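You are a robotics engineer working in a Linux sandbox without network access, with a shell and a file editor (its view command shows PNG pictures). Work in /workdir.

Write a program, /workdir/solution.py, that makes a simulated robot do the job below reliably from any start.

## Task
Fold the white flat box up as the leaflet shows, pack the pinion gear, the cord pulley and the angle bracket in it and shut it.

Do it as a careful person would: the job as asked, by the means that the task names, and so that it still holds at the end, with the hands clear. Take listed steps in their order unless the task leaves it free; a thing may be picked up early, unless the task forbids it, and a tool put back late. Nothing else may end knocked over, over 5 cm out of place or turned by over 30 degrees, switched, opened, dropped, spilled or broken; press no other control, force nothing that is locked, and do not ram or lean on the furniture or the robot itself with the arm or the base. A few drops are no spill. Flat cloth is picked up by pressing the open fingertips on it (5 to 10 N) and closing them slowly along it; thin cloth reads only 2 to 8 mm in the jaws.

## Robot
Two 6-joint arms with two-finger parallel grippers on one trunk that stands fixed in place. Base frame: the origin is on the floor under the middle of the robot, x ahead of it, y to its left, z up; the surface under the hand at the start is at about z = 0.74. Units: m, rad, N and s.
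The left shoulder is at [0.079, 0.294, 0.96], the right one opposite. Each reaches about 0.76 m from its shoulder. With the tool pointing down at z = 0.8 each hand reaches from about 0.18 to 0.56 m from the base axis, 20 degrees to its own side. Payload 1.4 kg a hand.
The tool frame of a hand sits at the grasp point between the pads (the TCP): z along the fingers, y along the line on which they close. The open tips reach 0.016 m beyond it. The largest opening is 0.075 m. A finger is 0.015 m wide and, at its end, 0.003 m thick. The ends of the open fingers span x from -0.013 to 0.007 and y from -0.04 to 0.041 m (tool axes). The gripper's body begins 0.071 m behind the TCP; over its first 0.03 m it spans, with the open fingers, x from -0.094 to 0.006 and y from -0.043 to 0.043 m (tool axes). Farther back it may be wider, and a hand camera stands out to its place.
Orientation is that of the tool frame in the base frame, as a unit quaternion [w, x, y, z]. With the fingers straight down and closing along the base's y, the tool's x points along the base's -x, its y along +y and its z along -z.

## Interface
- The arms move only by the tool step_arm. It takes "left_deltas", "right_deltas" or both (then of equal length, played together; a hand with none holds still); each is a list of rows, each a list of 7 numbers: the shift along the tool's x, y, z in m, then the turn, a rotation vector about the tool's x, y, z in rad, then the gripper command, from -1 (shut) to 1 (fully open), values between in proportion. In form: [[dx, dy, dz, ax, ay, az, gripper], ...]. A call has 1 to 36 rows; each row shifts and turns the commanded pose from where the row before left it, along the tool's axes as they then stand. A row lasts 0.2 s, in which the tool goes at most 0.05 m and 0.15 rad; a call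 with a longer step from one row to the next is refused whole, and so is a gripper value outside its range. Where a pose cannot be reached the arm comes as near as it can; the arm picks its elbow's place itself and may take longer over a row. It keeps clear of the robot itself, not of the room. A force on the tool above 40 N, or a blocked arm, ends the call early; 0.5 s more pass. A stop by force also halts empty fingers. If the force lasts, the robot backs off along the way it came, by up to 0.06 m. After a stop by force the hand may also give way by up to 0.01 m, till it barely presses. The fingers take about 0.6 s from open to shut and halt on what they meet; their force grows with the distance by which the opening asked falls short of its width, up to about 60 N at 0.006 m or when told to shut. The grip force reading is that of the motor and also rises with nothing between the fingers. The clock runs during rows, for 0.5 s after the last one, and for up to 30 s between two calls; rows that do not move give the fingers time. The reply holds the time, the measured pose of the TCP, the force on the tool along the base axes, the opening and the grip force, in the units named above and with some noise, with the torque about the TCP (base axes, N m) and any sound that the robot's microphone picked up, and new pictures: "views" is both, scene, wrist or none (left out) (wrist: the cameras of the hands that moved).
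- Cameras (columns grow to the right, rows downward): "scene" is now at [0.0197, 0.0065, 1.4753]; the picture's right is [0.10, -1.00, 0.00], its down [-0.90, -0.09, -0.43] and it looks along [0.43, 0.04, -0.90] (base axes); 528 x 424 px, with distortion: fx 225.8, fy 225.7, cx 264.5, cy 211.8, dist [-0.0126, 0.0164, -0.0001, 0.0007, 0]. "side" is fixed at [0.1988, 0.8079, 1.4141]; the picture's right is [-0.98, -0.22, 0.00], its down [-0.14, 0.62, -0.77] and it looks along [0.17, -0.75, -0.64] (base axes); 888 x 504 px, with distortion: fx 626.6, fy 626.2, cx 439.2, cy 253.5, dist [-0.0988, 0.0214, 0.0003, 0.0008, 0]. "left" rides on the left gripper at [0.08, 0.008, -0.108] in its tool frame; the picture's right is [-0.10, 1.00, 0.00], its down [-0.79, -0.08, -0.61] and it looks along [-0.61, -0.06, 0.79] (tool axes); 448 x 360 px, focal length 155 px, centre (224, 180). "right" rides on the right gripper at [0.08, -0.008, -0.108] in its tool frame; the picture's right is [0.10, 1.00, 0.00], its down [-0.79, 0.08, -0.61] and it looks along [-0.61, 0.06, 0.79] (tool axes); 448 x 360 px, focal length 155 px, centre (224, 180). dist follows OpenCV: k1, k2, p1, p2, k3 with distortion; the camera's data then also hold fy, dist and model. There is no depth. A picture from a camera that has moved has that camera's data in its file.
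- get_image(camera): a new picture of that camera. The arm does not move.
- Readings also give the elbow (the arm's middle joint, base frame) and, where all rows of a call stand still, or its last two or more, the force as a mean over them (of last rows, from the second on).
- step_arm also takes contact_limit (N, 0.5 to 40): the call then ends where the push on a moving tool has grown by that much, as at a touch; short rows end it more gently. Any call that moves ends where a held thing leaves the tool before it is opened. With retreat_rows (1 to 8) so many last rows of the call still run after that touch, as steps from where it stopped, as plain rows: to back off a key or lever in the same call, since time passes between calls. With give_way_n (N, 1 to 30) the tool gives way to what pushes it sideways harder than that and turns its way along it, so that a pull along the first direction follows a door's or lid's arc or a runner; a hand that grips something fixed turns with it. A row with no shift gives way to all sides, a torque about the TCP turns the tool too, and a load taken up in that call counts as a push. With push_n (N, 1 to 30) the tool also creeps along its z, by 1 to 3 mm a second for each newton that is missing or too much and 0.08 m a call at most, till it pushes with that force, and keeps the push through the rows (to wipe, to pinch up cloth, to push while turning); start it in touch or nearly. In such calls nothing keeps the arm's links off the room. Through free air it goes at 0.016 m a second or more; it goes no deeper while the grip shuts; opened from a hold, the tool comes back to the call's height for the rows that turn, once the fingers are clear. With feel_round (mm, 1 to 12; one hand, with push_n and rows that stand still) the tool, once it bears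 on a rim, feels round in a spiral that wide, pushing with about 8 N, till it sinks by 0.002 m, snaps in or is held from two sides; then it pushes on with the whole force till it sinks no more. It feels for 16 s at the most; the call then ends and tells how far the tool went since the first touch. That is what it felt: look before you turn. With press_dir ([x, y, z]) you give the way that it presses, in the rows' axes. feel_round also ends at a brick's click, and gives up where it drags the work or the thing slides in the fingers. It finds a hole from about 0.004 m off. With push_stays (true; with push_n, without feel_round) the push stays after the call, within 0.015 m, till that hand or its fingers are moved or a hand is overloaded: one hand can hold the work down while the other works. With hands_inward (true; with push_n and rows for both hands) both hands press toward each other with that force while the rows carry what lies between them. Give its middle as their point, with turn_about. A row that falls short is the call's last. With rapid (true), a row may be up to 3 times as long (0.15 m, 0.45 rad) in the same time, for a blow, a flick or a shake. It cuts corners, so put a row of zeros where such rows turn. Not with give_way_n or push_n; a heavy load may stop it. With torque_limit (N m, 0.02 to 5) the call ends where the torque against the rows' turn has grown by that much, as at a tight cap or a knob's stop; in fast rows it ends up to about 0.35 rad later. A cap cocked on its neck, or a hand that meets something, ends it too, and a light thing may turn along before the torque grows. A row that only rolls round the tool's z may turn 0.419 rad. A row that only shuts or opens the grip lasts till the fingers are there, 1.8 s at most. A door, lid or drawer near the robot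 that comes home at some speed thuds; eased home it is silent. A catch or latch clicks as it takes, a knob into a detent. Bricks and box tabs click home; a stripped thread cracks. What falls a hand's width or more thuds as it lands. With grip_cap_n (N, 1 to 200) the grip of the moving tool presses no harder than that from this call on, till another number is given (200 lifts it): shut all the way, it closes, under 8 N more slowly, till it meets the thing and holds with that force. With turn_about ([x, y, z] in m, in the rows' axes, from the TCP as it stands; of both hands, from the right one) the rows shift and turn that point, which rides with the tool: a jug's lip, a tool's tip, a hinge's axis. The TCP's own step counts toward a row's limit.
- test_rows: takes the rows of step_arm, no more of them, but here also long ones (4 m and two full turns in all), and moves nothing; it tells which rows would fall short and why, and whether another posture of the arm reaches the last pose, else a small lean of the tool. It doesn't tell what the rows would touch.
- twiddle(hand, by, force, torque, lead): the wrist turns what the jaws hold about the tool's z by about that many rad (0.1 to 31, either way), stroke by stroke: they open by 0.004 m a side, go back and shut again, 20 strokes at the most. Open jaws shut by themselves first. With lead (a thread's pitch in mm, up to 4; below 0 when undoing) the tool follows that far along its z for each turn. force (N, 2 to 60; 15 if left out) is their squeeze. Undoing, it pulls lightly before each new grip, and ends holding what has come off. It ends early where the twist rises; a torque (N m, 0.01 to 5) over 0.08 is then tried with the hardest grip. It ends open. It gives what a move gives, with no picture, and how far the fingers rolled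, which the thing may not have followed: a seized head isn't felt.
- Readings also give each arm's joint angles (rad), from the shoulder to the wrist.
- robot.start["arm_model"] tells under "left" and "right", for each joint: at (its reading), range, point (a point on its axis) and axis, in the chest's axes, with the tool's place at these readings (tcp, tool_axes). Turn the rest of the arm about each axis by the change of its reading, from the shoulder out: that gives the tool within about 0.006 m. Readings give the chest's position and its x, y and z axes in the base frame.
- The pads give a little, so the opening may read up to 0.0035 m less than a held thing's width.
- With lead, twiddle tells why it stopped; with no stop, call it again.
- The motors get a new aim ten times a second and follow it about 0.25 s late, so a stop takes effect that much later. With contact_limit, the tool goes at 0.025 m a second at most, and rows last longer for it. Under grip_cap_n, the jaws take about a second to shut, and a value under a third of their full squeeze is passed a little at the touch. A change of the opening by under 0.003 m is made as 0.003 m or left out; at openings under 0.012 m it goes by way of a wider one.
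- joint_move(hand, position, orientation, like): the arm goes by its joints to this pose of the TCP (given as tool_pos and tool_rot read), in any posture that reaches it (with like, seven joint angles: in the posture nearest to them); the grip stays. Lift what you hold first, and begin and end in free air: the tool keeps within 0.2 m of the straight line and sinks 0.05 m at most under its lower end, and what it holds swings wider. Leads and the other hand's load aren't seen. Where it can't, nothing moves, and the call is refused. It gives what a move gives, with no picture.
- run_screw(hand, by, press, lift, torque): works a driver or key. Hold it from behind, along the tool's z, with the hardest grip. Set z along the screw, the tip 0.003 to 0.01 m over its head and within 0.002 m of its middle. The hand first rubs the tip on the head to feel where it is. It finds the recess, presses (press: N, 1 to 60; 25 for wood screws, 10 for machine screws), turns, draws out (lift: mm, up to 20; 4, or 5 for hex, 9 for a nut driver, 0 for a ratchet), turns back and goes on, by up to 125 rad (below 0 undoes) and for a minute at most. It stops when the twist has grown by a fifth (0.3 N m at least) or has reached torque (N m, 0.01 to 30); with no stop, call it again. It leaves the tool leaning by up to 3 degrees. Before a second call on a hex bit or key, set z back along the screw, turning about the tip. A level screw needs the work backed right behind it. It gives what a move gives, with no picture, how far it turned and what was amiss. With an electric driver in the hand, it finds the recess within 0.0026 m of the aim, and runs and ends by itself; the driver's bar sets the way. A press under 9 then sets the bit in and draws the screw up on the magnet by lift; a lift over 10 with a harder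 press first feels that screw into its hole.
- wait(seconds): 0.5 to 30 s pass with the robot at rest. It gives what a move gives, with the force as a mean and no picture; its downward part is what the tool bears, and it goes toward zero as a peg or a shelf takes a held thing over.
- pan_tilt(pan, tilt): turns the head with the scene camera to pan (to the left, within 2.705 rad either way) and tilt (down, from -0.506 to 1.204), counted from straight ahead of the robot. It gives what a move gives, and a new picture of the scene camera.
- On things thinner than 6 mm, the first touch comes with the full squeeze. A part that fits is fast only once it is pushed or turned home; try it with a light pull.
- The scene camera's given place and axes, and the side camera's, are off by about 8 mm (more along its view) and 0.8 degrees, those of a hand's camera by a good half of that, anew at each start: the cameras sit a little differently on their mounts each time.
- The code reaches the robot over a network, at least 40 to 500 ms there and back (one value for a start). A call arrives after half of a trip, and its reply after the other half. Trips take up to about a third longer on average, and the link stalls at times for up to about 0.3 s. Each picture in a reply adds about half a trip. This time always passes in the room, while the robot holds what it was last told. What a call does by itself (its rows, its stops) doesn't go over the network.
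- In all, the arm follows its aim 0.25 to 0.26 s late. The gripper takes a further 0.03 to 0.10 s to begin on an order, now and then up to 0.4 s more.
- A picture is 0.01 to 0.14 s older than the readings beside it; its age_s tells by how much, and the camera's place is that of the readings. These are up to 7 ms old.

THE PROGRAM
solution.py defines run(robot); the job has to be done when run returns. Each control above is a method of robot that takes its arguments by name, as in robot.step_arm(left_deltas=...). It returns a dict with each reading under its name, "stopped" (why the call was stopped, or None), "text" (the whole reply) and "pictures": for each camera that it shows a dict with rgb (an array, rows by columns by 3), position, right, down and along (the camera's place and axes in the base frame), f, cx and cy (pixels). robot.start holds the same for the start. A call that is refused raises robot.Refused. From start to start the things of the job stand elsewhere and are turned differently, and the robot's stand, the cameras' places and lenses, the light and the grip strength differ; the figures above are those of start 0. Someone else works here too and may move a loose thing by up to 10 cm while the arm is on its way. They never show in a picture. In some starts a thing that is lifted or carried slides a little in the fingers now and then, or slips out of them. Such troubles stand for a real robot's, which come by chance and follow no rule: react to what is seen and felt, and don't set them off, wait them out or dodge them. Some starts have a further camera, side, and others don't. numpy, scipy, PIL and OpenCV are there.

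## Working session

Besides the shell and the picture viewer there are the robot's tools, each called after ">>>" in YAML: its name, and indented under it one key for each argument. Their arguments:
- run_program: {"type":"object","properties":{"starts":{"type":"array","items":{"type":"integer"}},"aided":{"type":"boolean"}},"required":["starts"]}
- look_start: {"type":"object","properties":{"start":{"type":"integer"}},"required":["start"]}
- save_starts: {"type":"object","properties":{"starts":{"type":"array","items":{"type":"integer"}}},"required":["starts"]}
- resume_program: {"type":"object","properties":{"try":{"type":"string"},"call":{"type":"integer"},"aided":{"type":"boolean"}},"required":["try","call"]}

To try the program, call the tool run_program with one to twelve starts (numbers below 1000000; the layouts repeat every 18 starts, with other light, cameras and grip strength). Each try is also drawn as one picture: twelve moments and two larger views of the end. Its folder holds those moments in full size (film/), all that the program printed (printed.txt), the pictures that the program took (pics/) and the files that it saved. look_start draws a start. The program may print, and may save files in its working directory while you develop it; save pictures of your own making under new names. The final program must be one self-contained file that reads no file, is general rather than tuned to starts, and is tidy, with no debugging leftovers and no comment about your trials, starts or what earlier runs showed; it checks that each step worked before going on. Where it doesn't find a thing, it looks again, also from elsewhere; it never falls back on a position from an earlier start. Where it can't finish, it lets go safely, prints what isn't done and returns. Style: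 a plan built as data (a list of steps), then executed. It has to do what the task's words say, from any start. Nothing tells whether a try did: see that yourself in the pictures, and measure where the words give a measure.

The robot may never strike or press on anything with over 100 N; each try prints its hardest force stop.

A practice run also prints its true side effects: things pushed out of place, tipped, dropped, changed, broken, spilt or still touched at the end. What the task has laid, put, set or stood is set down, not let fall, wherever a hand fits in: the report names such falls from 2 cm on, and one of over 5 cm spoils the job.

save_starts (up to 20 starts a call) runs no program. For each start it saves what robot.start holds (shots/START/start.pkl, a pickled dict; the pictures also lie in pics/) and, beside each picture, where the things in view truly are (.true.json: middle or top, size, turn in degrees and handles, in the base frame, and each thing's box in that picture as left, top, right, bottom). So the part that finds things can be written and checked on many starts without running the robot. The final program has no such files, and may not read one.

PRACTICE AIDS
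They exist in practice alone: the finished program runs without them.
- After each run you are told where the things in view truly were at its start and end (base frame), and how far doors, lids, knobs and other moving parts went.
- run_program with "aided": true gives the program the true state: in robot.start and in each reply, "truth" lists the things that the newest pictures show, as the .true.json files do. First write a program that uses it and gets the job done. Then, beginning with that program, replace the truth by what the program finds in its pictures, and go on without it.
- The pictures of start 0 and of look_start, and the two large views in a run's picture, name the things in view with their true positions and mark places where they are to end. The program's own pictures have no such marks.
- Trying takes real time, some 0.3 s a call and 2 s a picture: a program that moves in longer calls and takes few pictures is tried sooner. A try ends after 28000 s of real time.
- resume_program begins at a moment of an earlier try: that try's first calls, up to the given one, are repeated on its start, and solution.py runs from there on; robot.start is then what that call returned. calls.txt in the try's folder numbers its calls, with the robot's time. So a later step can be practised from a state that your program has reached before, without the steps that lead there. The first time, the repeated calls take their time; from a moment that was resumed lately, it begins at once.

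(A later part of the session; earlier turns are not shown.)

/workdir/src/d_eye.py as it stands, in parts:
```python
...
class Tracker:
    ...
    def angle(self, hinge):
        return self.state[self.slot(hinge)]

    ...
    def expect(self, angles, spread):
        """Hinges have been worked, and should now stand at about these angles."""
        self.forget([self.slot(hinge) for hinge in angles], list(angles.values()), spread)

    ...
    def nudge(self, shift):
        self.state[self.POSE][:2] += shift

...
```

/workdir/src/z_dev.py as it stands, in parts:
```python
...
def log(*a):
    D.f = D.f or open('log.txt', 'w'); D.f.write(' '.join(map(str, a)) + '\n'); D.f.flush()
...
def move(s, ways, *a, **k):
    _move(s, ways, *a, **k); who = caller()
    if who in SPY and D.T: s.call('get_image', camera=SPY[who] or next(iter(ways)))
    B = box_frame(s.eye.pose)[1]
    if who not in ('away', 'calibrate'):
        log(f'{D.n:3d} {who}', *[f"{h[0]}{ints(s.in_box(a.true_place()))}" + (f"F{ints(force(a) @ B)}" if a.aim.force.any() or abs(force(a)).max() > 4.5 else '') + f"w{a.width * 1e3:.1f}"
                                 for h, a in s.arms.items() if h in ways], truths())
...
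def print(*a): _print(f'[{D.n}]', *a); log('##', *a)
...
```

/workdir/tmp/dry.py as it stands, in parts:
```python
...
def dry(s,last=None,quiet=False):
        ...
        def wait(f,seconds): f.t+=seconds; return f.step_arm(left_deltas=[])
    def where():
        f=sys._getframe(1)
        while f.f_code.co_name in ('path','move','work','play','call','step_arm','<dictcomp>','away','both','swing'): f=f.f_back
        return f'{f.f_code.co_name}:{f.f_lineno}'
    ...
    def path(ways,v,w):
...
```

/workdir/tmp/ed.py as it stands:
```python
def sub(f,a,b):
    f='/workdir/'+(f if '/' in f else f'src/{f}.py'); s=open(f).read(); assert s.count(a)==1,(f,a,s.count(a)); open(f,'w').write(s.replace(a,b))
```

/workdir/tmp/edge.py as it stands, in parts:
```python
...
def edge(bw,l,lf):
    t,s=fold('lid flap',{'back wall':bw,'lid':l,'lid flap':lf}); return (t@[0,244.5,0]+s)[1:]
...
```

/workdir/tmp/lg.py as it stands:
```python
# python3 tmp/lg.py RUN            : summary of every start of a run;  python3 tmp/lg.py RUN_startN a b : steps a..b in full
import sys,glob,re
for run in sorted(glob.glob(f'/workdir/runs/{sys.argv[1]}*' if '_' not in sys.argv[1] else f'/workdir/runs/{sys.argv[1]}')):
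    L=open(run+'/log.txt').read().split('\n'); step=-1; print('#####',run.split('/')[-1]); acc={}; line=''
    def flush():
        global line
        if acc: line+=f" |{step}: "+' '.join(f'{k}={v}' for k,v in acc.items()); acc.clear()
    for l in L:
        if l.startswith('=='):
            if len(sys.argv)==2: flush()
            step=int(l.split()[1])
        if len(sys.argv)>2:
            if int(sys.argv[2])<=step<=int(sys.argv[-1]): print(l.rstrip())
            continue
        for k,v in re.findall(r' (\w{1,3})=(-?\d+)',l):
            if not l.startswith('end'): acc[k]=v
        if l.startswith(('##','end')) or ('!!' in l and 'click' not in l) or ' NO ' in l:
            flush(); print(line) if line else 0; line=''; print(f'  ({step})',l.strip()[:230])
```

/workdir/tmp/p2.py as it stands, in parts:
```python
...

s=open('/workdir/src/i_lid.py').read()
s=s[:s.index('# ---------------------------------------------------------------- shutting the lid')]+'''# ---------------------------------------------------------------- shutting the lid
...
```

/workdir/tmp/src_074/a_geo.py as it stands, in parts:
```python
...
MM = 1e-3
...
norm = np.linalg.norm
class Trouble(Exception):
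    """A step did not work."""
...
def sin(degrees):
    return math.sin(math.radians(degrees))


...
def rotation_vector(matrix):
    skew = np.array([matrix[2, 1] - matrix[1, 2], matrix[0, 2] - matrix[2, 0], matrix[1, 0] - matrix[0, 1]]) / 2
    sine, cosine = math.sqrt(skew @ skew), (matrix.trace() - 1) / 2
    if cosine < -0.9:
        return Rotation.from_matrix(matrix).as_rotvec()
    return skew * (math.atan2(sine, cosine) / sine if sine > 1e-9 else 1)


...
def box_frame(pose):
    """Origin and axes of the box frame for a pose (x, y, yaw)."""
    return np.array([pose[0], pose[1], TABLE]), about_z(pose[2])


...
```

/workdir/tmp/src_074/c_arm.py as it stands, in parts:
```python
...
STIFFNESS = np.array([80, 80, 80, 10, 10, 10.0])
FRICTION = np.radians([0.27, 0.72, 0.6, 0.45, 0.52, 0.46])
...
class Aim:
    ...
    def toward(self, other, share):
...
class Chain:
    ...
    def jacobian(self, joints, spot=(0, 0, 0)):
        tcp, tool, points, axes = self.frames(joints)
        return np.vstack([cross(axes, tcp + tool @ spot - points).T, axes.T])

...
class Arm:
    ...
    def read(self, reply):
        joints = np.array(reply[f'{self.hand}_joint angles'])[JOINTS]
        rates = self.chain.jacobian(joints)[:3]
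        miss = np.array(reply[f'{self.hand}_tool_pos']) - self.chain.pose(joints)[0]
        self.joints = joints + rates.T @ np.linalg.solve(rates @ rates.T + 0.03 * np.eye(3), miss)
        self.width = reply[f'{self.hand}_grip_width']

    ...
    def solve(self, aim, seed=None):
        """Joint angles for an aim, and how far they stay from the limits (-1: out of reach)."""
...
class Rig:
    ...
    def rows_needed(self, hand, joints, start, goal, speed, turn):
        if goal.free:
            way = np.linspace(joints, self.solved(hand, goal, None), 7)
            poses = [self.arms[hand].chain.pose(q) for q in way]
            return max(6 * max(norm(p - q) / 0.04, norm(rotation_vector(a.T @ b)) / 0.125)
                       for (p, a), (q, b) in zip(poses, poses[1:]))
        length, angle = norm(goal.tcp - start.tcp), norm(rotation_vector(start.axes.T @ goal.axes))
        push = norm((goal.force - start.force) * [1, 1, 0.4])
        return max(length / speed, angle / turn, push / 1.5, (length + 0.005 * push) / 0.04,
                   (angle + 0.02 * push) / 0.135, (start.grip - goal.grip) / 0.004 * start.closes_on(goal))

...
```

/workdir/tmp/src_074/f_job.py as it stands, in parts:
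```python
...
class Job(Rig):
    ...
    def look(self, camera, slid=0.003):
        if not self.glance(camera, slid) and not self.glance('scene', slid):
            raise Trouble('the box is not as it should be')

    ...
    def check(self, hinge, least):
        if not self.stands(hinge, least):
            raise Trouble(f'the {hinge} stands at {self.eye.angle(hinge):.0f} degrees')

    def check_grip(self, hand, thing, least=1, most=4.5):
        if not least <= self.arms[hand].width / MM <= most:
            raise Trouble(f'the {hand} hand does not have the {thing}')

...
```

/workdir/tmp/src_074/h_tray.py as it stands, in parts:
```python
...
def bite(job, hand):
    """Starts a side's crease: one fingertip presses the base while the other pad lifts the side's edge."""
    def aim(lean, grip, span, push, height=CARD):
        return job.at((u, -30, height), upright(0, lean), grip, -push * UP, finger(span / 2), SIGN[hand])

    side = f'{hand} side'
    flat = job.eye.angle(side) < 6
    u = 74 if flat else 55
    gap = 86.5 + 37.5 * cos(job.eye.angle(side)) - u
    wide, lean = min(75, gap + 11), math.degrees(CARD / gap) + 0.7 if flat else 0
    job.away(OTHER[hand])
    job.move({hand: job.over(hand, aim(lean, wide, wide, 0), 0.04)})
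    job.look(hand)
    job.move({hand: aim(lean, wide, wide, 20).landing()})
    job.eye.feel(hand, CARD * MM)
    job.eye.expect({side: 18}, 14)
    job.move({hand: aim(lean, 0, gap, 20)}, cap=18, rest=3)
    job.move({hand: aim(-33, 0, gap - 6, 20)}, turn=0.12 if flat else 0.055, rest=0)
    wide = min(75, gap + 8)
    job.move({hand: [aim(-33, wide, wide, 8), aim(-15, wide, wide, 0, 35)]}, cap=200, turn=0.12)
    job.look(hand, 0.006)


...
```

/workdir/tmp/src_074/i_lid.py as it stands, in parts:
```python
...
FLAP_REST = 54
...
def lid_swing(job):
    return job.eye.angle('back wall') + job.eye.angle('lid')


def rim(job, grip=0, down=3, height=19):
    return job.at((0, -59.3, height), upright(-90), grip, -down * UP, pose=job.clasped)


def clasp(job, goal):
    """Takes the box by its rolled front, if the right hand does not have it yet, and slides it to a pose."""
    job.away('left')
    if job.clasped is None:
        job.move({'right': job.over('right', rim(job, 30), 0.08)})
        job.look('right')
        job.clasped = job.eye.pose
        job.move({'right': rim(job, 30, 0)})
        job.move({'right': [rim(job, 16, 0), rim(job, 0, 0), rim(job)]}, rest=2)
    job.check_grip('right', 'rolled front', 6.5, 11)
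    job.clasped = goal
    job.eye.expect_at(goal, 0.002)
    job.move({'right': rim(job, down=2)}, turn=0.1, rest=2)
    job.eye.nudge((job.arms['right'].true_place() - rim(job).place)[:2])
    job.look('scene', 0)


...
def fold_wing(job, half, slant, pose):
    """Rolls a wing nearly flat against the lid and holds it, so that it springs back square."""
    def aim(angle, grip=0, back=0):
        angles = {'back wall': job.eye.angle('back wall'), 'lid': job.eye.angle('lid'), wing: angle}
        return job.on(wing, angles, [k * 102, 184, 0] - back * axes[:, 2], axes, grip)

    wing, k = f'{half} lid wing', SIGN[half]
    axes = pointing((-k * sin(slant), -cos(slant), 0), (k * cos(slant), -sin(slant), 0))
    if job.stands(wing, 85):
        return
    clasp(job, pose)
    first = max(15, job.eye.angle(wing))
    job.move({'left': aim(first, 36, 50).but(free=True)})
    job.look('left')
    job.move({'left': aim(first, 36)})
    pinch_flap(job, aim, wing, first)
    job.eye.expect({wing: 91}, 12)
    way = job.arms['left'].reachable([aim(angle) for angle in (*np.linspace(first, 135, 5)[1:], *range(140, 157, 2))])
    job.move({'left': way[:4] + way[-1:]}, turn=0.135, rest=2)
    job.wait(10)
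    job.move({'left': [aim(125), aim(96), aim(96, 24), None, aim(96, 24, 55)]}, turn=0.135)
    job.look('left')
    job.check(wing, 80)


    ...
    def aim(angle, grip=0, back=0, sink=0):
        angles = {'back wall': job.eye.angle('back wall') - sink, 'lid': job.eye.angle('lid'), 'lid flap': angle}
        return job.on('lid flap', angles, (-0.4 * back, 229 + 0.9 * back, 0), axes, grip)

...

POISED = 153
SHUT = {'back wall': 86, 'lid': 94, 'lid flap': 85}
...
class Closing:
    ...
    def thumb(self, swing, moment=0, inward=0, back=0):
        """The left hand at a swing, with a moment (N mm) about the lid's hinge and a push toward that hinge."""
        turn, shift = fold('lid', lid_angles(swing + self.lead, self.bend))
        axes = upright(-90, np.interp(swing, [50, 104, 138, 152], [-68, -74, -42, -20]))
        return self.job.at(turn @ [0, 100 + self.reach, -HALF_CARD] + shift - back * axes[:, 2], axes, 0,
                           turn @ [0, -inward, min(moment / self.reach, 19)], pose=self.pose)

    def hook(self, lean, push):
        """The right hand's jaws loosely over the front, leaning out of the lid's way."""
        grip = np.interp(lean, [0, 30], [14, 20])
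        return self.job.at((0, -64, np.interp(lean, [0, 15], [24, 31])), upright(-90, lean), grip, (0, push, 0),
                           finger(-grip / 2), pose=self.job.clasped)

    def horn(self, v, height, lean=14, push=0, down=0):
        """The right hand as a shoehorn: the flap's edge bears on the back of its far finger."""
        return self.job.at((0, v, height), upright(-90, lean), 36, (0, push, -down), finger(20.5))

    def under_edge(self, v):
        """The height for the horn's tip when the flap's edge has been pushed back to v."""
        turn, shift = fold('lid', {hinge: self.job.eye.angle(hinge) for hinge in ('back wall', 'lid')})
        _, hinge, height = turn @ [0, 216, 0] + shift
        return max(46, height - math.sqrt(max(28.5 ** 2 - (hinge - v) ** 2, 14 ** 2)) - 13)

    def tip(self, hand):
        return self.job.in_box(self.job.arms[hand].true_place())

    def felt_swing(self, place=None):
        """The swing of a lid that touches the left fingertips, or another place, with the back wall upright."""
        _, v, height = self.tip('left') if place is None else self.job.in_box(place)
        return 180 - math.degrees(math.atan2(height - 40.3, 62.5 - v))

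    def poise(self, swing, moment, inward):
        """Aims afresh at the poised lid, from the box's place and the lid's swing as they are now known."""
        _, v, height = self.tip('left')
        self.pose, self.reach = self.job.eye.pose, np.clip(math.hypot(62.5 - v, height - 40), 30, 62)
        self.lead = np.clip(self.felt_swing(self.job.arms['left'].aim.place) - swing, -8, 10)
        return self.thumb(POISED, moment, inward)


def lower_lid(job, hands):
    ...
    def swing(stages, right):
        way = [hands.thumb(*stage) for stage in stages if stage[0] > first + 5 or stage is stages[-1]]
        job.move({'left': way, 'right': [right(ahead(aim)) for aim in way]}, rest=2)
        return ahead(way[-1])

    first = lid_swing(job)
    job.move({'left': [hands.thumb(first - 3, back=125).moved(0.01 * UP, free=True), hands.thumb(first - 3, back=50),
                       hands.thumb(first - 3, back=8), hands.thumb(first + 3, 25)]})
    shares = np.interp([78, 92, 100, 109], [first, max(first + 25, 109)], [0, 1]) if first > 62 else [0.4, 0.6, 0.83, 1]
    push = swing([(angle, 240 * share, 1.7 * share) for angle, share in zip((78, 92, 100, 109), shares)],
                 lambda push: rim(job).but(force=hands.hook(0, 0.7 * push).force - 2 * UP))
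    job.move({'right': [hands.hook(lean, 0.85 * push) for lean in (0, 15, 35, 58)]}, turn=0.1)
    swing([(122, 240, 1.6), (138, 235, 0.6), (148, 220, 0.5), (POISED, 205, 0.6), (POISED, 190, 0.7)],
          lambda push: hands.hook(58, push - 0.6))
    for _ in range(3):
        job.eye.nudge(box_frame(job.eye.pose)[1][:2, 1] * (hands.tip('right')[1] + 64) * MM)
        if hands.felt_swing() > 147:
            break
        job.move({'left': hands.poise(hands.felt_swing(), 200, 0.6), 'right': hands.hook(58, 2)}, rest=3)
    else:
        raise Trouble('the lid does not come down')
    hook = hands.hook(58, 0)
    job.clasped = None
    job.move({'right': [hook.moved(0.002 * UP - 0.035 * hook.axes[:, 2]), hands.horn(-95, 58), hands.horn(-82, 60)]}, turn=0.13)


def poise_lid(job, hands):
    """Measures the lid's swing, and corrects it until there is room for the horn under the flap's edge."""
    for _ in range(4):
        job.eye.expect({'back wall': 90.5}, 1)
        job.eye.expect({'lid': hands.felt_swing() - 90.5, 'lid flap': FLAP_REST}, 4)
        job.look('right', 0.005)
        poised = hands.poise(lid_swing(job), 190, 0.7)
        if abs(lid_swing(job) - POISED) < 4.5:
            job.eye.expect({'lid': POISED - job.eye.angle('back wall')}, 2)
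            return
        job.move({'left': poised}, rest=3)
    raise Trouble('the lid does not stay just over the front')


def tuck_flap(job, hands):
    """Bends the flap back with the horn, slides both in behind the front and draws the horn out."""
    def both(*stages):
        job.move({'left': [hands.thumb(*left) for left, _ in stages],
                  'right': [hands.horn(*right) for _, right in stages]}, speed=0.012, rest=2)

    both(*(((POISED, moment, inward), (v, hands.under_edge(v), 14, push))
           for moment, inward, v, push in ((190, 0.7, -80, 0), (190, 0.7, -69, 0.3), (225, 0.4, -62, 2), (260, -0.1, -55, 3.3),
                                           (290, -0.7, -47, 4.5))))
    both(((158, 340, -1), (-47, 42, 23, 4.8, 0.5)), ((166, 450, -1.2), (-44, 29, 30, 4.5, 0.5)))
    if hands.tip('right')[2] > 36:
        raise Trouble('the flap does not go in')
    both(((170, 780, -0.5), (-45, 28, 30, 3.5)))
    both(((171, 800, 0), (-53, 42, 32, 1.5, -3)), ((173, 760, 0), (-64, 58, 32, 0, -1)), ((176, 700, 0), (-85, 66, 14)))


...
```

View /workdir/tmp/a.png

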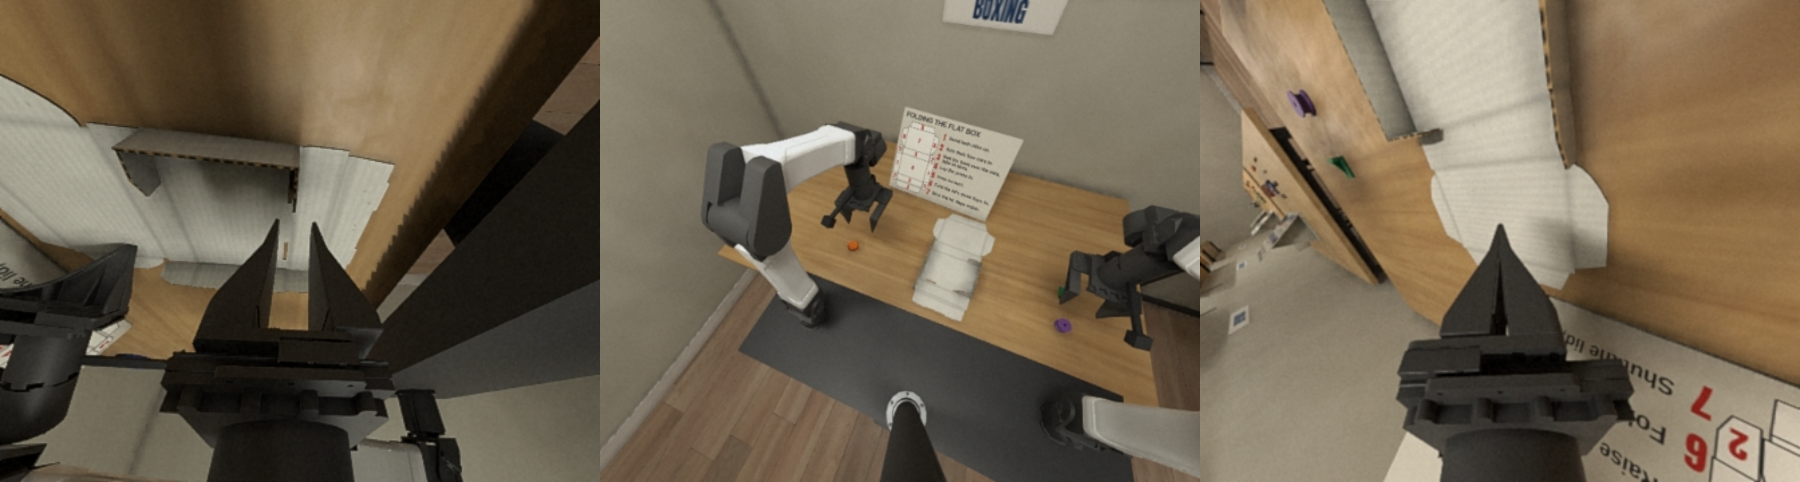

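```bash
cd /workdir; cat tmp/dry.py; sed -n 150,313p src/h_tray.py
```

```text
# kinematic stand-in for the robot: checks reach and clearances and catches typos before a real try
import sys; sys.path.insert(0,'/workdir/tmp'); import geo
import json,glob,pickle,numpy as np,os
exec(''.join(open(f).read() for f in sorted(glob.glob('/workdir/src/[a-j]_*.py'))))
def dry(s,last=None,quiet=False):
    T={t['name']:t for p in glob.glob(f'/workdir/shots/{s}/pics/*.true.json') for t in json.load(open(p))['things']}
    P={n:[*T[n]['centre'][:2],T[n]['yaw']] for n in PARTS}
    class Fake:
        class Refused(Exception): pass
        def __init__(f): f.start=pickle.load(open(f'/workdir/shots/{s}/start.pkl','rb')); f.t=0; f.n=0; f.pics=0
        def step_arm(f,**k):
            r=dict(f.start,text='heard: click, click',stopped=None); f.t+=.7+.2*max(len(k.get(h+'_deltas',[])) for h in HANDS); f.n+=1
            for h,a in job.arms.items():
                for row in k.get(h+'_deltas',[]): assert norm(row[:3])<=.05 and norm(row[3:6])<=.15,row
                if norm(a.command[0]-a.chain.pose(a.sent)[0])>.002: print('   command lags',h,where())
                r[h+'_joint angles']=np.insert(a.wanted,2,0); r[h+'_tool_pos']=a.chain.pose(a.wanted)[0]; r[h+'_grip_width']=job.picked.width if job.picked and job.picked.hand==h else a.aim.grip
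            return r
        def wait(f,seconds): f.t+=seconds; return f.step_arm(left_deltas=[])
    def where():
        f=sys._getframe(1)
        while f.f_code.co_name in ('path','move','work','play','call','step_arm','<dictcomp>','away','both','swing'): f=f.f_back
        return f'{f.f_code.co_name}:{f.f_lineno}'
    fk=Fake(); job=Job(fk); eye=job.eye
    def view(n): fk.pics+=1; return None,None
    def follow(*a,**k):
        for h in HINGES: eye.expect({h:eye.angle(h)},1)
        if eye.angle('lid')==69 and 0: pass
        return True
    def locate(*a):
        if len(a)>6: eye.expect(SHUT,1); return True
        b=T['white flat box']; eye.expect_at([*b['centre'][:2],b['yaw']]); return True
    eye.view=view; eye.follow=follow; eye.locate=locate; eye.sight_fingertips=eye.feel=lambda *a:None
    def grip(h,n,least=1,most=4.5):
        if n in PARTS and not job.picked: job.arms[h].width=sys._getframe(1).f_locals['grasp'].width; job.last=(n,sys._getframe(1).f_locals['grasp'])
    job.check_grip=grip
    G=globals(); G['find_part']=lambda n,v:Sighting(*P[n],.95)
    def put(j,g,floor=0.):
        n,g0=job.last; d=g.face-g0.face; o=about_z(d)[:2,:2]@[P[n][0]-g0.x,P[n][1]-g0.y]; P[n]=[g.x+o[0],g.y+o[1],wrap(P[n][2]+d)]
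        print(f'   {n}: {g0.hand} face {g0.face:.0f} pitch {g0.pitch} w{g0.width*1e3:.0f} -> {g.x:.3f} {g.y:.3f} face {g.face:.0f}'); put0(j,g,floor)
    G['set_down']=put
    def path(ways,v,w):
        rows=Rig.path(job,ways,v,w); m=[9]*5
        for _,row in rows:
            W=[]; C=[]
            for h,A in job.arms.items():
                q,a=row.get(h,(A.wanted,A.aim)); pose=lambda q:A.chain.pose(q+A.slack(q)); W.append(geo.world(*pose(q),a.grip))
                C.append(geo.world(*pose(q+A.chain.jacobian(q).T@np.r_[a.force,cross(a.axes@a.spot+a.lever,a.force)]/STIFFNESS),a.grip))
            m=np.minimum(m,[geo.gap(*W),min(map(geo.plat,W+C)),min(w[60:,2].min() for w in W)-.74,min(geo.gap(*C),geo.gap(C[0],W[1]),geo.gap(W[0],C[1])),min((.61+(w[:,2]-.74)*.577-w[:,0]).min() for w in W)])
        for h in ways:
            A=job.arms[h]; e=eye.shape().edges()[0]; e=e[e[:,2]>.748]; goals=ways[h]
            c=[(a.but(place=A.chain.pose(q+A.slack(q))[0],spot=np.zeros(3),axes=A.chain.pose(q+A.slack(q))[1]).clearance(e),i) for i,r in rows for q,a in [r[h]] if len(e) and i<len(goals) and goals[i] and goals[i].free]
            if c and min(c)[0]<.014: print('   near box',h,round(min(c)[0]*1e3),where())
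        if m[0]<.035 or m[3]<.028 or m[1]<.016 or m[2]<.007 or m[4]<.012: print('   tight hands/platform/table/commanded/leaflet',np.round(m*1e3),where())
        return rows
    job.path=path
    steps=PLAN[:last]
    if os.environ.get('AGAIN'):
        def again(j): let_go(j); eye.expect({'back wall':51,'lid':50},2)
        steps=steps+[Step('again',again),PLAN[-1]]
    for step in steps:
        try: step.skill(job,*step.arguments)
        except Trouble as e:
            import traceback; print(s,'TROUBLE',step.text,e,[f'{f.name}:{f.lineno}' for f in traceback.extract_tb(e.__traceback__)][1:5]); recover(job,step); return
        if not quiet: print(f'{step.text} {fk.t:.0f}s {fk.n} calls {fk.pics} pics')
    print(s,'ok',round(fk.t))
put0=set_down
if sys.argv[1]=='all':
    for s in range(int(sys.argv[3]),18,2): dry(s,int(sys.argv[2]),True)
else: dry(int(sys.argv[1]),int(sys.argv[2]) if len(sys.argv)>2 else None)
def strip_angle(job):
    return job.eye.angle('wall top') + 0.8 * job.eye.angle('inner wall')


def crease_top(job):
    """Breaks the crease at the top of the front wall, which the left hand pins down."""
    def arc(angle, push):
        place = [-48, -100, HALF_CARD] + 40 * outward(angle) - 1.5 * inward(angle) - 11 * outward(max(angle, 38))
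        return near_finger(job, place, 90 - np.clip(angle, 38, 55), 18 if angle < 40 else 12, push * inward(angle))

    if strip_angle(job) > 42:
        return
    bring(job, SIDEWAYS, 0.025, 6)
    get_under_front(job)
    held = hold(job, 'left', (3, -73.5), upright(-90, -42), 22, look=False)
    job.eye.expect({'wall top': max(10, strip_angle(job)), 'inner wall': 7}, 4)
    job.eye.nudge(0.006 * box_frame(job.eye.pose)[1][:2, 1])
    job.look('right')
    job.eye.expect({'wall top': 56}, 14)
    job.eye.expect({'inner wall': 2}, 2)
    job.move({'right': near_finger(job, (-48, -127, 4), 52, 22)})
    sweep(job, held, arc, [[(20, 3), (42, 5.4)], [(60, 6.6), (75, 6.8)], [(90, 6.8), (102, 6.8)]], 0.15)
    job.wait(6)
    way = [arc(85, 3.5), arc(64, 0.5), strip_pinch(job, 0, 62, 28), strip_pinch(job, 0, 62, 28, v=-170)]
    job.move({'right': way, 'left': held}, speed=0.018)
    job.move({'left': [held.eased(), held.eased(box_frame(job.eye.pose)[1] @ [0, 0.04, 0.05])]})
    job.look('right')
    if strip_angle(job) < 42:
        raise Trouble('the inner wall does not stay up')


def pin_base(job):
    if not job.arms['left'].aim.force.any():
        bring(job, SIDEWAYS, 0.03, 8)
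        hold(job, 'left', (-8, 32), upright(-90, -35), 20)
    return job.arms['left'].aim


def crease_foot(job):
    """Pinches the raised inner wall and lifts the front wall by it."""
    def astride(grip, v=-121):
        return strip_pinch(job, job.eye.angle('front wall'), strip_angle(job) + 3, grip, v=v)

    if job.stands('front wall', 16):
        return
    pin_base(job)
    job.move({'right': [job.rise('right'), astride(30, -170).but(free=True)]})
    job.look('right')
    job.move({'right': [astride(30), astride(14), astride(0), None]}, rest=2)
    job.check_grip('right', 'inner wall')
    job.eye.expect({'front wall': 22, 'wall top': 56}, 10)
    way = job.arms['right'].reachable([strip_pinch(job, wall, 66 - wall / 8, 0, min(3, wall / 8)) for wall in range(8, 53, 4)])
    job.move({'right': way[:-1:4] + way[-1:]}, turn=0.1, rest=5)
    job.move({'right': [strip_pinch(job, 27, 62), strip_pinch(job, 27, 62, 28), None, strip_pinch(job, 27, 62, 28, v=-160)]},
             turn=0.12)
    job.look('right')
    job.check('front wall', 15)


def stand_front(job, held):
    """Pushes the front wall upright with the near finger; returns how hard that has to push."""
    def arc(angle, push, back=0):
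        gap = 1.5 + 8 * math.tan(math.radians(max(0, 40 - angle)))
        place = [-5, -62.5, HALF_CARD] + min(32, 39 - angle / 8) * outward(angle) - gap * inward(angle) + back * outward(40)
        return near_finger(job, place, 50, 64, push * inward(angle))

    def stage(*shares):
        bends = (85 - first) * np.array(shares)
        return list(zip(first + bends, np.interp(bends, [0, 5, 23, 36, 52, 63], [0, 1.5, 4.2, 5.5, 6.3, 6.5])))

    first = np.clip(job.eye.angle('front wall'), 19, 60)
    job.move({'right': [job.rise('right', 0.1), arc(first - 10, 0, 50).but(free=True)]})
    job.eye.expect({'wall top': 57, 'inner wall': first / 3 - 3}, 7)
    job.look('right')
    return sweep(job, held, arc, [[(first - 10, 0)] + stage(0.08, 0.37, 0.57), stage(0.82, 1)], 0.4) * stage(1)[0][1]


def near_tip(job):
    return job.in_box(job.arms['right'].true_place())


def roll_front(job):
    """Stands the front wall up, then folds the inner wall down over the ears with the far finger."""
    def astride(height, lean, grip, push=0, down=0):
        return near_finger(job, (-5, face, height), lean, grip, (0, push, -down))

    if job.stands('front wall', 80):
        return
    held, face, stiff = pin_base(job), -63.5, 1 if job.eye.angle('front wall') < 38 else 0.65
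    push = stand_front(job, held)
    job.clicks = 0
    job.eye.expect({'front wall': 89, 'wall top': 82, 'inner wall': 96}, 7)
    job.eye.expect({f'{half} {panel}': 89 for half in HANDS for panel in ('side', 'front ear')}, 3)
    job.move({'right': [astride(27, 55, 50, 0.95 * push), astride(27, 55, 38, 0.85 * push)]}, speed=0.012)
    face = np.clip(near_tip(job)[1] - 2.5, -67, -59)
    for *stage, down in ((28, 37, 35, 0.6 * push, 7), (28, 24, 32, 0.5, 12), (25, 8, 28.5, -0.5, 11), (22, 0, 25, 0, 8)):
        job.move({'right': astride(*stage, stiff * down), 'left': held}, speed=0.012, rest=2)
    if near_tip(job)[2] > 27:
        raise Trouble('the inner wall is caught on the ears')
    squeeze_front(job, astride)
    frame = box_frame(job.eye.pose)[1]
    job.move({'left': [held.eased(), held.eased(frame @ [0, 0.03, 0.05]), held.eased(frame @ [0, 0.09, 0.05])]})
    pry(job)
    job.look('right', 0.008)
    job.check('front wall', 80)


def squeeze_front(job, astride):
    """Slides the jaws down the roll until they can squeeze it flat; their tips should end clear of the base."""
    def squeezed(gap):
        height = near_tip(job)[2]
        job.move({'right': [astride(height, 0, gap, 0, 1), astride(height, 0, 4), None]}, rest=2)
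        return job.arms['right'].width < 0.0105

    for gap in (21, 22.5, 24, 25):
        job.move({'right': [astride(19, 0, gap, 0, 6), astride(14, 0, gap, 0, 16)]}, speed=0.012, rest=3)
        if squeezed(gap):
            if near_tip(job)[2] > 10 or gap > 24:
                break
            loose = astride(near_tip(job)[2], 0, 19)
            job.move({'right': [loose, None, astride(9, 0, 19, 0, -2), astride(11.5, 0, 19)]}, rest=2)
            if squeezed(19):
                break
    job.check_grip('right', 'rolled front', 6.5, 10.5)


def pry(job):
    """Rocks the squeezing jaws over the front's top, so that the far fingertip drags the tabs into their slots."""
    def width(lean):
        return (9.3 + depth * sin(lean)) / cos(lean)

    def aim(lean, grip, down=14):
        return job.at((u, v, z + depth), upright(-90, -lean), grip, -down * UP,
                      finger(-width(lean) / 2) - [0, 0, depth * MM], lever=0.05 * box_frame(job.eye.pose)[1][:, 1])

    u, v, z = near_tip(job)
    depth, grip = np.clip(38 - z, 22, 32), 4
    for lean in (8, 16, 24):
        last, grip = grip, width(lean) - 4.5
        job.move({'right': [aim(lean, last), aim(lean, grip)]}, rest=2)
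        if job.clicks >= 2:
            break
    clear = [near_finger(job, (u, v - out, z + up), 0, gap) for out, up, gap in ((8, 4, 44), (32, 6, 72), (32, 75, 72))]
    job.move({'right': [aim(lean, grip, 0), aim(lean, grip + 16, 0), None] + clear})


def seat_tabs(job):
    """Presses on top of the rolled front until both tabs have clicked into their slots."""
    def aim(u, height, push=0):
        return job.at((u, -59, height), upright(0), 0, -push * UP)

    roll_front(job)
    for u in (0, 47, -47):
        job.move({'right': job.over('right', aim(u, 41), 0.08)})
        job.look('right')
        job.move({'right': aim(u, 41, 22).landing() + [None, aim(u, 41), aim(u, 90)]})
        if job.clicks >= 2:
            break
    job.eye.expect({'front wall': 89, 'wall top': 88, 'inner wall': 91}, 1 if job.clicks >= 2 else 8)
    job.look('right')
    job.check('front wall', 84)
    job.away()
```

```bash
cd /workdir; python3 - <<'EOF'
s=open('tmp/dry.py').read()
s=s.replace("        for h in ways:\n            A=job.arms[h]; e=","""        for h in ways if os.environ.get('AMP') else ():
            A=job.arms[h]; Q=np.array([A.wanted]+[r[h][0] for _,r in rows]); dq=np.diff(Q,axis=0)
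            F=[norm(np.linalg.solve(A.chain.jacobian(q).T,STIFFNESS*FRICTION*np.tanh(d/.003)+np.array([5,5,5,1.5,1.5,1.5])*d/.2*.5)[:3]) for q,d in zip(Q[:-1],dq)]
            if max(F)>float(os.environ['AMP']): print('   amp',h,round(max(F)),'elbow',round(np.degrees(Q[:,2].min())),'wrist',round(np.degrees(Q[:,4].min())),round(np.degrees(Q[:,4].max())),'dq',abs(dq).max(0).round(2),where())
        for h in ways:
            A=job.arms[h]; e=""")
open('tmp/dry.py','w').write(s)
EOF
AMP=13 python3 tmp/dry.py 11 2>&1 | grep -v "calls\|face" | cut -c1-130
```

```text
   amp right 16 elbow 89 wrist 90 90 dq [0.11 0.04 0.05 0.01 0.   0.11] vantages:1192
   amp left 21 elbow 76 wrist 90 90 dq [0.08 0.09 0.08 0.01 0.   0.  ] calibrate:1227
   amp left 19 elbow 76 wrist 55 90 dq [0.06 0.02 0.07 0.07 0.09 0.02] calibrate:1227
   amp right 30 elbow 53 wrist 90 90 dq [0.06 0.07 0.08 0.01 0.   0.01] calibrate:1227
   amp right 40 elbow 53 wrist 57 90 dq [0.05 0.05 0.12 0.11 0.08 0.03] calibrate:1227
   amp right 14 elbow 107 wrist 90 90 dq [0.08 0.04 0.07 0.06 0.   0.03] carry_over:1462
   amp right 15 elbow 94 wrist 90 90 dq [0.07 0.05 0.07 0.06 0.   0.05] carry_over:1462
   amp right 14 elbow 81 wrist 86 86 dq [0.02 0.02 0.04 0.04 0.   0.03] drag:1272
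   amp left 20 elbow 78 wrist 87 90 dq [0.06 0.09 0.07 0.07 0.01 0.06] find_box_again:1210
   amp right 18 elbow 81 wrist 86 90 dq [0.05 0.08 0.06 0.07 0.01 0.05] find_box_again:1210
   amp left 31 elbow 54 wrist 77 89 dq [0.   0.06 0.09 0.07 0.02 0.1 ] calibrate:1227
   amp left 59 elbow 54 wrist 80 89 dq [0.03 0.13 0.22 0.17 0.04 0.03] calibrate:1227
   amp right 31 elbow 53 wrist 77 89 dq [0.   0.06 0.09 0.07 0.02 0.1 ] calibrate:1227
   amp right 59 elbow 53 wrist 80 89 dq [0.03 0.13 0.22 0.17 0.04 0.03] calibrate:1227
   amp right 28 elbow 73 wrist 87 113 dq [0.05 0.09 0.14 0.15 0.09 0.06] bite:1563
   amp right 30 elbow 73 wrist 102 113 dq [0.04 0.11 0.13 0.11 0.07 0.06] bite:1565
   near box right 6 stand_side:1586
   amp left 28 elbow 73 wrist 87 113 dq [0.05 0.09 0.14 0.15 0.09 0.06] bite:1563
   amp left 30 elbow 73 wrist 102 113 dq [0.04 0.11 0.13 0.11 0.07 0.06] bite:1565
   near box left 6 stand_side:1586
   amp left 48 elbow 41 wrist 55 90 dq [0.03 0.12 0.13 0.   0.07 0.01] hold:1327
   amp left 16 elbow 41 wrist 55 55 dq [0.   0.04 0.05 0.07 0.   0.  ] hold:1330
   amp right 14 elbow 92 wrist 87 90 dq [0.05 0.07 0.04 0.07 0.01 0.07] fold_ear:1616
   amp right 15 elbow 84 wrist 69 81 dq [0.01 0.04 0.06 0.07 0.05 0.13] fold_ear:1627
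   amp right 20 elbow 83 wrist 70 81 dq [0.01 0.06 0.09 0.03 0.02 0.11] fold_ear:1616
   amp left 49 elbow 41 wrist 55 90 dq [0.02 0.09 0.09 0.07 0.05 0.01] fold_ears:1639
   amp right 48 elbow 41 wrist 55 90 dq [0.03 0.12 0.13 0.   0.07 0.01] hold:1327
   amp right 16 elbow 41 wrist 55 55 dq [0.   0.04 0.05 0.07 0.   0.  ] hold:1330
   amp left 14 elbow 92 wrist 87 90 dq [0.05 0.07 0.04 0.07 0.01 0.07] fold_ear:1616
   amp left 15 elbow 84 wrist 69 81 dq [0.01 0.04 0.06 0.07 0.05 0.13] fold_ear:1627
   amp left 20 elbow 83 wrist 70 81 dq [0.01 0.06 0.09 0.03 0.02 0.11] fold_ear:1616
   amp right 49 elbow 41 wrist 55 90 dq [0.02 0.09 0.09 0.07 0.05 0.01] fold_ears:1639
   amp right 19 elbow 81 wrist 69 106 dq [0.02 0.04 0.08 0.07 0.04 0.1 ] carry:1303
   amp right 17 elbow 77 wrist 38 69 dq [0.04 0.07 0.06 0.08 0.04 0.06] get_under_front:1680
   amp left 13 elbow 119 wrist 71 73 dq [0.03 0.06 0.05 0.03 0.05 0.01] get_under_front:1682
   amp left 14 elbow 93 wrist 56 59 dq [0.03 0.06 0.05 0.04 0.02 0.03] crease_top:1718
   amp left 15 elbow 98 wrist 56 59 dq [0.05 0.06 0.07 0.07 0.03 0.08] hold:1327
   amp right 21 elbow 89 wrist 61 106 dq [0.05 0.07 0.11 0.11 0.08 0.06] crease_foot:1745
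   amp right 23 elbow 89 wrist 89 106 dq [0.05 0.07 0.11 0.12 0.08 0.06] crease_foot:1746
   near box right 11 stand_front:1764
   amp right 14 elbow 93 wrist 83 90 dq [0.03 0.03 0.05 0.06 0.06 0.02] roll_front:1789
   amp right 14 elbow 88 wrist 90 97 dq [0.02 0.05 0.04 0.08 0.06 0.02] pry:1836
   amp left 21 elbow 80 wrist 90 90 dq [0.07 0.07 0.1  0.09 0.   0.07] carry_over:1462
   amp left 18 elbow 78 wrist 90 90 dq [0.08 0.07 0.05 0.04 0.   0.08] pick:1437
   amp right 25 elbow 73 wrist 90 90 dq [0.08 0.07 0.13 0.09 0.   0.08] carry_over:1462
   amp right 16 elbow 71 wrist 90 90 dq [0.08 0.02 0.03 0.04 0.   0.08] pick:1438
   amp right 22 elbow 69 wrist 90 90 dq [0.06 0.05 0.09 0.08 0.   0.06] carry_over:1462
   amp right 26 elbow 66 wrist 90 90 dq [0.06 0.09 0.08 0.04 0.   0.06] vantages:1192
   amp right 16 elbow 88 wrist 90 90 dq [0.07 0.08 0.05 0.03 0.   0.07] clasp:1882
   amp right 14 elbow 94 wrist 81 90 dq [0.03 0.03 0.05 0.05 0.05 0.02] raise_back:1907
   amp left 13 elbow 101 wrist 35 90 dq [0.03 0.08 0.01 0.06 0.11 0.05] raise_back:1907
   amp left 18 elbow 101 wrist 33 35 dq [0.06 0.03 0.06 0.11 0.02 0.1 ] raise_back:1909
   amp right 14 elbow 93 wrist 81 91 dq [0.03 0.03 0.05 0.06 0.06 0.03] raise_back:1910
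   amp left 14 elbow 99 wrist 33 55 dq [0.07 0.08 0.05 0.03 0.05 0.09] raise_back:1911
   amp left 18 elbow 87 wrist 48 90 dq [0.02 0.1  0.06 0.03 0.12 0.02] fold_wing:1936
   amp left 15 elbow 88 wrist 48 106 dq [0.04 0.04 0.08 0.12 0.06 0.11] fold_wing:1942
   amp left 14 elbow 100 wrist 84 106 dq [0.04 0.04 0.08 0.1  0.06 0.1 ] fold_wing:1944
   amp right 36 elbow 61 wrist 90 90 dq [0.03 0.1  0.19 0.09 0.   0.04] clasp:1890
   amp left 18 elbow 147 wrist 90 90 dq [0.   0.13 0.03 0.11 0.   0.  ] fold_wing:1938
   amp left 15 elbow 82 wrist 52 90 dq [0.03 0.04 0.08 0.12 0.05 0.13] fold_wing:1942
   amp left 15 elbow 82 wrist 52 74 dq [0.03 0.04 0.06 0.06 0.05 0.08] fold_wing:1944
   amp right 38 elbow 61 wrist 90 90 dq [0.01 0.08 0.15 0.07 0.   0.11] clasp:1890
   near box left 10 fold_flap:1958
   amp right 14 elbow 92 wrist 90 90 dq [0.04 0.03 0.06 0.03 0.   0.06] clasp:1890
   amp left 23 elbow 97 wrist 21 90 dq [0.05 0.07 0.06 0.19 0.1  0.15] lower_lid:2034
   amp left 20 elbow 117 wrist 21 25 dq [0.05 0.04 0.04 0.19 0.08 0.16] lower_lid:2037
   amp right 16 elbow 91 wrist 33 90 dq [0.03 0.04 0.07 0.07 0.09 0.03] lower_lid:2039
   amp left 13 elbow 92 wrist 26 73 dq [0.03 0.03 0.05 0.12 0.07 0.04] lower_lid:2040
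   amp left 13 elbow 92 wrist 73 90 dq [0.06 0.06 0.03 0.05 0.03 0.06] find_lid:2086
11 ok 620
```

```bash
cd /workdir; for opt in "(55, 140), upright(10, 35, -15)" "(55, 140), upright(10, 35, -22)" "(55, 132), upright(10, 30, -15)" "(55, 140), upright(-10, 35, -15)"; do sed -i "s/hold(job, other, (55, 1[0-9]*), upright([^)]*), 10/hold(job, other, $opt, 10/" src/h_tray.py; echo "== $opt"; AMP=25 python3 tmp/dry.py 11 11 2>&1 | grep -v "calls\|face\|calibrate\|bite\|stand_side" | cut -c1-130; done
```

```text
== (55, 140), upright(10, 35, -15)
11 ok 310
== (55, 140), upright(10, 35, -22)
11 ok 310
== (55, 132), upright(10, 30, -15)
11 ok 310
== (55, 140), upright(-10, 35, -15)
11 ok 310
```

```bash
cd /workdir; sed -i "s/hold(job, other, (55, 1[0-9]*), upright([^)]*), 10/hold(job, other, (55, 140), upright(10, 35, -12), 10/" src/h_tray.py; python3 - <<'EOF'
import glob,re
for f in sorted(glob.glob('/workdir/runs/07[34]*/log.txt')):
    L=open(f).read().split('\n'); out=[]
    for i,l in enumerate(L):
        m=re.search(r'see \w \w+ \S+ d\[(.*?)\].* ([lr]s~\S+)',l)
        if m and ' bite ' in L[i-1] and ' bite ' in L[i-2]: out.append(m[2]+' w'+re.search(r'w([\d.]+)',L[i-2][8:])[1])
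    print(f[14:25],out)
EOF
for s in 22 25 33 34; do python3 tmp/lg.py 074_start$s 11 11 | cut -c1-150 | tail -9; done
```

```text
073_start0/ ['rs~12/4(12) w32.3', 'rs~26/2(25) w37.6', 'ls~17/3(18) w37.3']
073_start12 ['rs~15/4(17) w37.4', 'ls~12/4(13) w35.9', 'ls~31/2(31) w44.9']
073_start13 ['rs~10/3(11) w26.4', 'rs~29/2(28) w37.7', 'ls~19/3(19) w27.4']
073_start2/ ['rs~17/4(18) w37.6', 'ls~15/4(15) w33.0']
073_start3/ ['rs~17/4(18) w36.9', 'ls~16/4(17) w0.0']
073_start8/ ['rs~16/4(16) w30.7', 'ls~18/4(18) w37.2']
074_start19 ['rs~16/4(17) w35.1', 'ls~14/4(19) w41.3', 'ls~39/2(38) w9.1']
074_start22 ['rs~13/4(17) w28.9', 'rs~31/2(31) w39.5', 'ls~16/4(18) w38.8']
074_start23 ['rs~14/4(16) w35.3', 'ls~17/4(18) w36.7']
074_start24 ['rs~16/4(17) w9.7', 'ls~18/3(19) w37.5']
074_start25 ['rs~19/4(18) w36.5', 'ls~18/4(18) w39.5']
074_start27 ['rs~17/4(17) w8.8', 'ls~11/6(18) w3.1', 'ls~-11/2(34) w38.5', 'ls~59/1(58) w16.7']
074_start28 []
074_start29 ['rs~17/4(18) w37.4', 'ls~19/3(18) w33.8']
074_start32 ['rs~17/3(17) w22.1', 'ls~12/4(14) w35.2', 'ls~30/2(30) w40.7']
074_start33 ['rs~17/4(17) w34.7', 'ls~17/3(18) w37.6']
074_start34 ['rs~18/3(18) w27.0', 'ls~17/4(18) w34.2']
074_start35 ['rs~16/4(18) w37.5', 'ls~17/4(17) w0.0']
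      dz l -1.9
173   see r ok 54/69 d[-3 -1 -1] e[-9 0 1]
174 crease_top r[-46 -130 2]w22.4
175 sweep l[2 -78 4]F[1 -1 -21]w0.0 r[-48 -119 23]F[-1 4 2]w12.5 iw=13 wt=32
176 sweep l[2 -78 4]F[1 -1 -20]w0.0 r[-47 -102 33]F[0 4 0]w12.5 wt=69
177 sweep l[1 -78 3]F[1 -1 -20]w0.0 r[-48 -90 33]F[0 4 -3]w12.2 iw=10 wt=91
179 crease_top l[1 -78 3]F[1 0 -21]w0.0 r[-48 -134 62]w27.7 iw=1 wt=53
180 crease_top l[5 -38 49]w0.0 rfe=87
181   see r ok 90/94 d[1 2 -1] e[-9 2 1] wt~52/2(53)
170   see r ok 59/69 d[-2 0 0] e[1 11 3]
171 crease_top r[-47 -128 2]w22.2
172 sweep l[-3 -78 3]F[0 0 -23]w0.0 r[-49 -120 20]F[-1 3 3]w12.5 iw=13 wt=33
173 sweep l[-3 -78 3]F[1 0 -22]w0.0 r[-49 -104 30]F[0 4 3]w12.5 iw=11 wt=75
174 sweep l[-3 -77 3]F[0 0 -22]w0.0 r[-49 -93 31]F[0 6 -2]w12.7 wt=96
   !! 176 ['stopped in row 4 (right hand): the held thing left the tool; the commanded pose is now the measured one']
179 crease_top l[-4 -78 4]F[1 0 -23]w0.0 r[-48 -133 64]w28.3 box[364 -23]-4 rs=86 iw=1 wt=56
180 crease_top l[4 -39 52]w0.0
181   see r ok 96/105 d[3 12 -2] e[0 14 1] wt~50/2(56)
      dz l -0.6
167   see r ok 55/59 d[-5 -2 0] e[-7 0 0]
168 crease_top r[-45 -129 1]w21.9
169 sweep l[3 -77 3]F[0 1 -22]w0.0 r[-46 -120 18]F[-1 2 4]w12.9 wt=30 iw=13
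170 sweep l[3 -77 3]F[0 0 -22]w0.0 r[-45 -101 30]F[0 3 3]w12.9 wt=79 iw=11
171 sweep l[3 -77 3]F[0 0 -22]w0.0 r[-44 -89 33]F[0 4 0]w11.7 wt=102 iw=8
173 crease_top l[3 -77 3]F[0 1 -22]w0.0 r[-47 -131 63]w27.9 wt=60 iw=1
174 crease_top l[5 -37 50]w0.0
175   see r ok 90/107 d[1 5 -1] e[-7 3 -1] wt~53/2(60)
      dz l -1.8
154   see r ok 53/58 d[-6 -1 -1] e[1 10 3]
155 crease_top r[-44 -130 1]w22.0 fw=-0
156 sweep l[0 -77 4]F[1 0 -22]w0.0 r[-45 -120 23]F[-2 3 2]w12.1 fw=2 wt=33 iw=14
157 sweep l[0 -77 4]F[1 0 -22]w0.0 r[-45 -104 31]F[-1 4 2]w12.0 wt=71 iw=11
158 sweep l[1 -77 3]F[1 0 -22]w0.0 r[-45 -93 31]F[0 6 -3]w12.0 fw=-0 wt=92
160 crease_top l[1 -77 3]F[1 1 -22]w0.0 r[-48 -131 64]F[0 -2 5]w27.8 wt=53 iw=1
161 crease_top l[7 -37 50]w0.0
162   see r ok 93/105 d[0 -2 -1] e[0 8 1] wt~54/2(53)
```

```bash
cd /workdir; python3 - <<'EOF'
import sys; sys.path.insert(0,'/workdir/tmp')
from ed import sub
sub('h_tray',"job.eye.expect({side: 18}, 14)","job.eye.expect({side: job.eye.angle(side) + 17}, 12)")
sub('h_tray',"""[0, 0.04, 0.05])]})
    job.look('right')""","""[0, 0.04, 0.05])]})
    job.look('right', 0.0015)""")
sub('c_arm',"""            return max(6 * max(norm(p - q) / 0.04, norm(rotation_vector(a.T @ b)) / 0.125)
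                       for (p, a), (q, b) in zip(poses, poses[1:]))""",
"""            stretch = abs(way[-1, 2] - way[0, 2]) / (0.15 * math.sin(min(*way[:, 2], math.pi / 2)))
            return max(stretch, *(6 * max(norm(p - q) / 0.04, norm(rotation_vector(a.T @ b)) / 0.125)
                                  for (p, a), (q, b) in zip(poses, poses[1:])))""")
sub('i_lid',"job.move({'right': rim(job, down=2)}, turn=0.1, rest=2)","job.move({'right': rim(job, down=2)}, speed=0.018, turn=0.1, rest=2)")
sub('i_lid',"""    job.eye.expect({wing: 91}, 12)
    way =""","""    way =""")
sub('i_lid',"""    job.wait(10)
    job.move({'left': [aim(125), aim(96), aim(96, 24), None, aim(96, 24, 55)]}, turn=0.135)
    job.look('left')
    job.check(wing, 80)
""","""    job.wait(10)
    job.check_grip('left', wing)
    job.eye.expect({wing: 91.5}, 1)
    job.move({'left': [aim(125), aim(96), aim(96, 24), None, aim(96, 24, 55)]}, turn=0.135)
""")
sub('i_lid',"POISED = 153","POISED = 152")
sub('i_lid',"grip = np.interp(lean, [0, 30], [14, 20])","grip = np.interp(lean, [40, 58], [28, 22])")
sub('i_lid','''    def poise(self, swing, moment, inward):
        """Aims afresh at the poised lid, from the box's place and the lid's swing as they are now known."""
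        _, v, height = self.tip('left')
        self.pose, self.reach = self.job.eye.pose, np.clip(math.hypot(62.5 - v, height - 40), 30, 62)
        self.lead = np.clip(self.felt_swing(self.job.arms['left'].aim.place) - swing, -8, 10)
        return self.thumb(POISED, moment, inward)
''','''    def felt_reach(self):
        _, v, height = self.tip('left')
        return math.hypot(62.5 - v, height - 40)

    def aim_afresh(self):
        """Goes on from the box's place and the lid's swing as they are now known."""
        self.pose, self.reach = self.job.eye.pose, np.clip(self.felt_reach(), 33, 62)
        self.lead = np.clip(self.felt_swing(self.job.arms['left'].aim.place) - lid_swing(self.job), -8, 10)
''')
s=open('/workdir/src/i_lid.py').read()
a=s.index("    swing([(122, 240, 1.6)"); b=s.index("    hook = hands.hook(58, 0)")
s=s[:a]+'''    stages = [(122, 240, 1.6), (134, 235, 0.9), (141, 200, 1.1)]
    for _ in range(5):
        swing(stages, lambda push: hands.hook(58, push - 0.3))
        job.eye.nudge(box_frame(job.eye.pose)[1][:2, 1] * (hands.tip('right')[1] + 64) * MM)
        short = POISED - hands.felt_swing()
        if hands.felt_reach() < 25 or short < -15:
            raise Trouble('the left hand has slipped off the lid')
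        if short < 2.5:
            break
        stages, hands.lead = stages[-1:], hands.lead + min(short + 0.5, 8)
    else:
        raise Trouble('the lid does not come down')
'''+s[b:]
a=s.index("def poise_lid"); b=s.index("    both(((158, 340, -1)")
s=s[:a]+'''def sight_lid(job, hands):
    """Measures the lid's swing; there must be room for the horn under the flap's edge."""
    job.eye.expect({'back wall': 90}, 1.5)
    job.eye.expect({'lid': hands.felt_swing() - 90, 'lid flap': FLAP_REST}, 4)
    job.look('right', 0.005)
    if abs(lid_swing(job) - POISED) > 10:
        raise Trouble('the lid does not stay just over the front')
    hands.aim_afresh()


def tuck_flap(job, hands):
    """Bends the flap back with the horn, slides both in behind the front and draws the horn out."""
    def both(*stages):
        job.move({'left': [hands.thumb(*left) for left, _ in stages],
                  'right': [hands.horn(*right) for _, right in stages]}, speed=0.012, rest=2)

    still, firm = job.arms['left'].aim, hands.thumb(POISED, 270, -0.7)
    job.move({'left': [still.toward(firm, share) for share in (0, 0, 0.2, 0.55, 1)],
              'right': [hands.horn(v, hands.under_edge(v), 14, push)
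                        for v, push in ((-80, 0), (-69, 0.3), (-62, 2), (-55, 3.3), (-47, 4.5))]}, speed=0.012, rest=2)
'''+s[b:]
s=s.replace("    poise_lid(job, hands)\n","    sight_lid(job, hands)\n")
open('/workdir/src/i_lid.py','w').write(s)
EOF
python3 tmp/dry.py 5 | tail -12; AGAIN=1 python3 tmp/dry.py 17 | tail -5
```

```text
   cord pulley: right face 0 pitch 0 w37 -> 0.356 0.008 face 0
pack the cord pulley 454s 148 calls 64 pics
   angle bracket: right face 0 pitch 0 w28 -> 0.400 -0.030 face 0
pack the angle bracket 469s 154 calls 67 pics
see that all parts are in the box 472s 155 calls 70 pics
raise the back 498s 165 calls 73 pics
fold the lid's right wing in 525s 172 calls 75 pics
fold the lid's left wing in 558s 180 calls 77 pics
   near box left 10 fold_flap:1958
fold the lid's flap in 577s 186 calls 78 pics
shut the lid 623s 203 calls 81 pics
5 ok 623
fold the lid's flap in 578s 186 calls 78 pics
shut the lid 624s 203 calls 81 pics
again 627s 205 calls 81 pics
shut the lid 674s 224 calls 85 pics
17 ok 674
```

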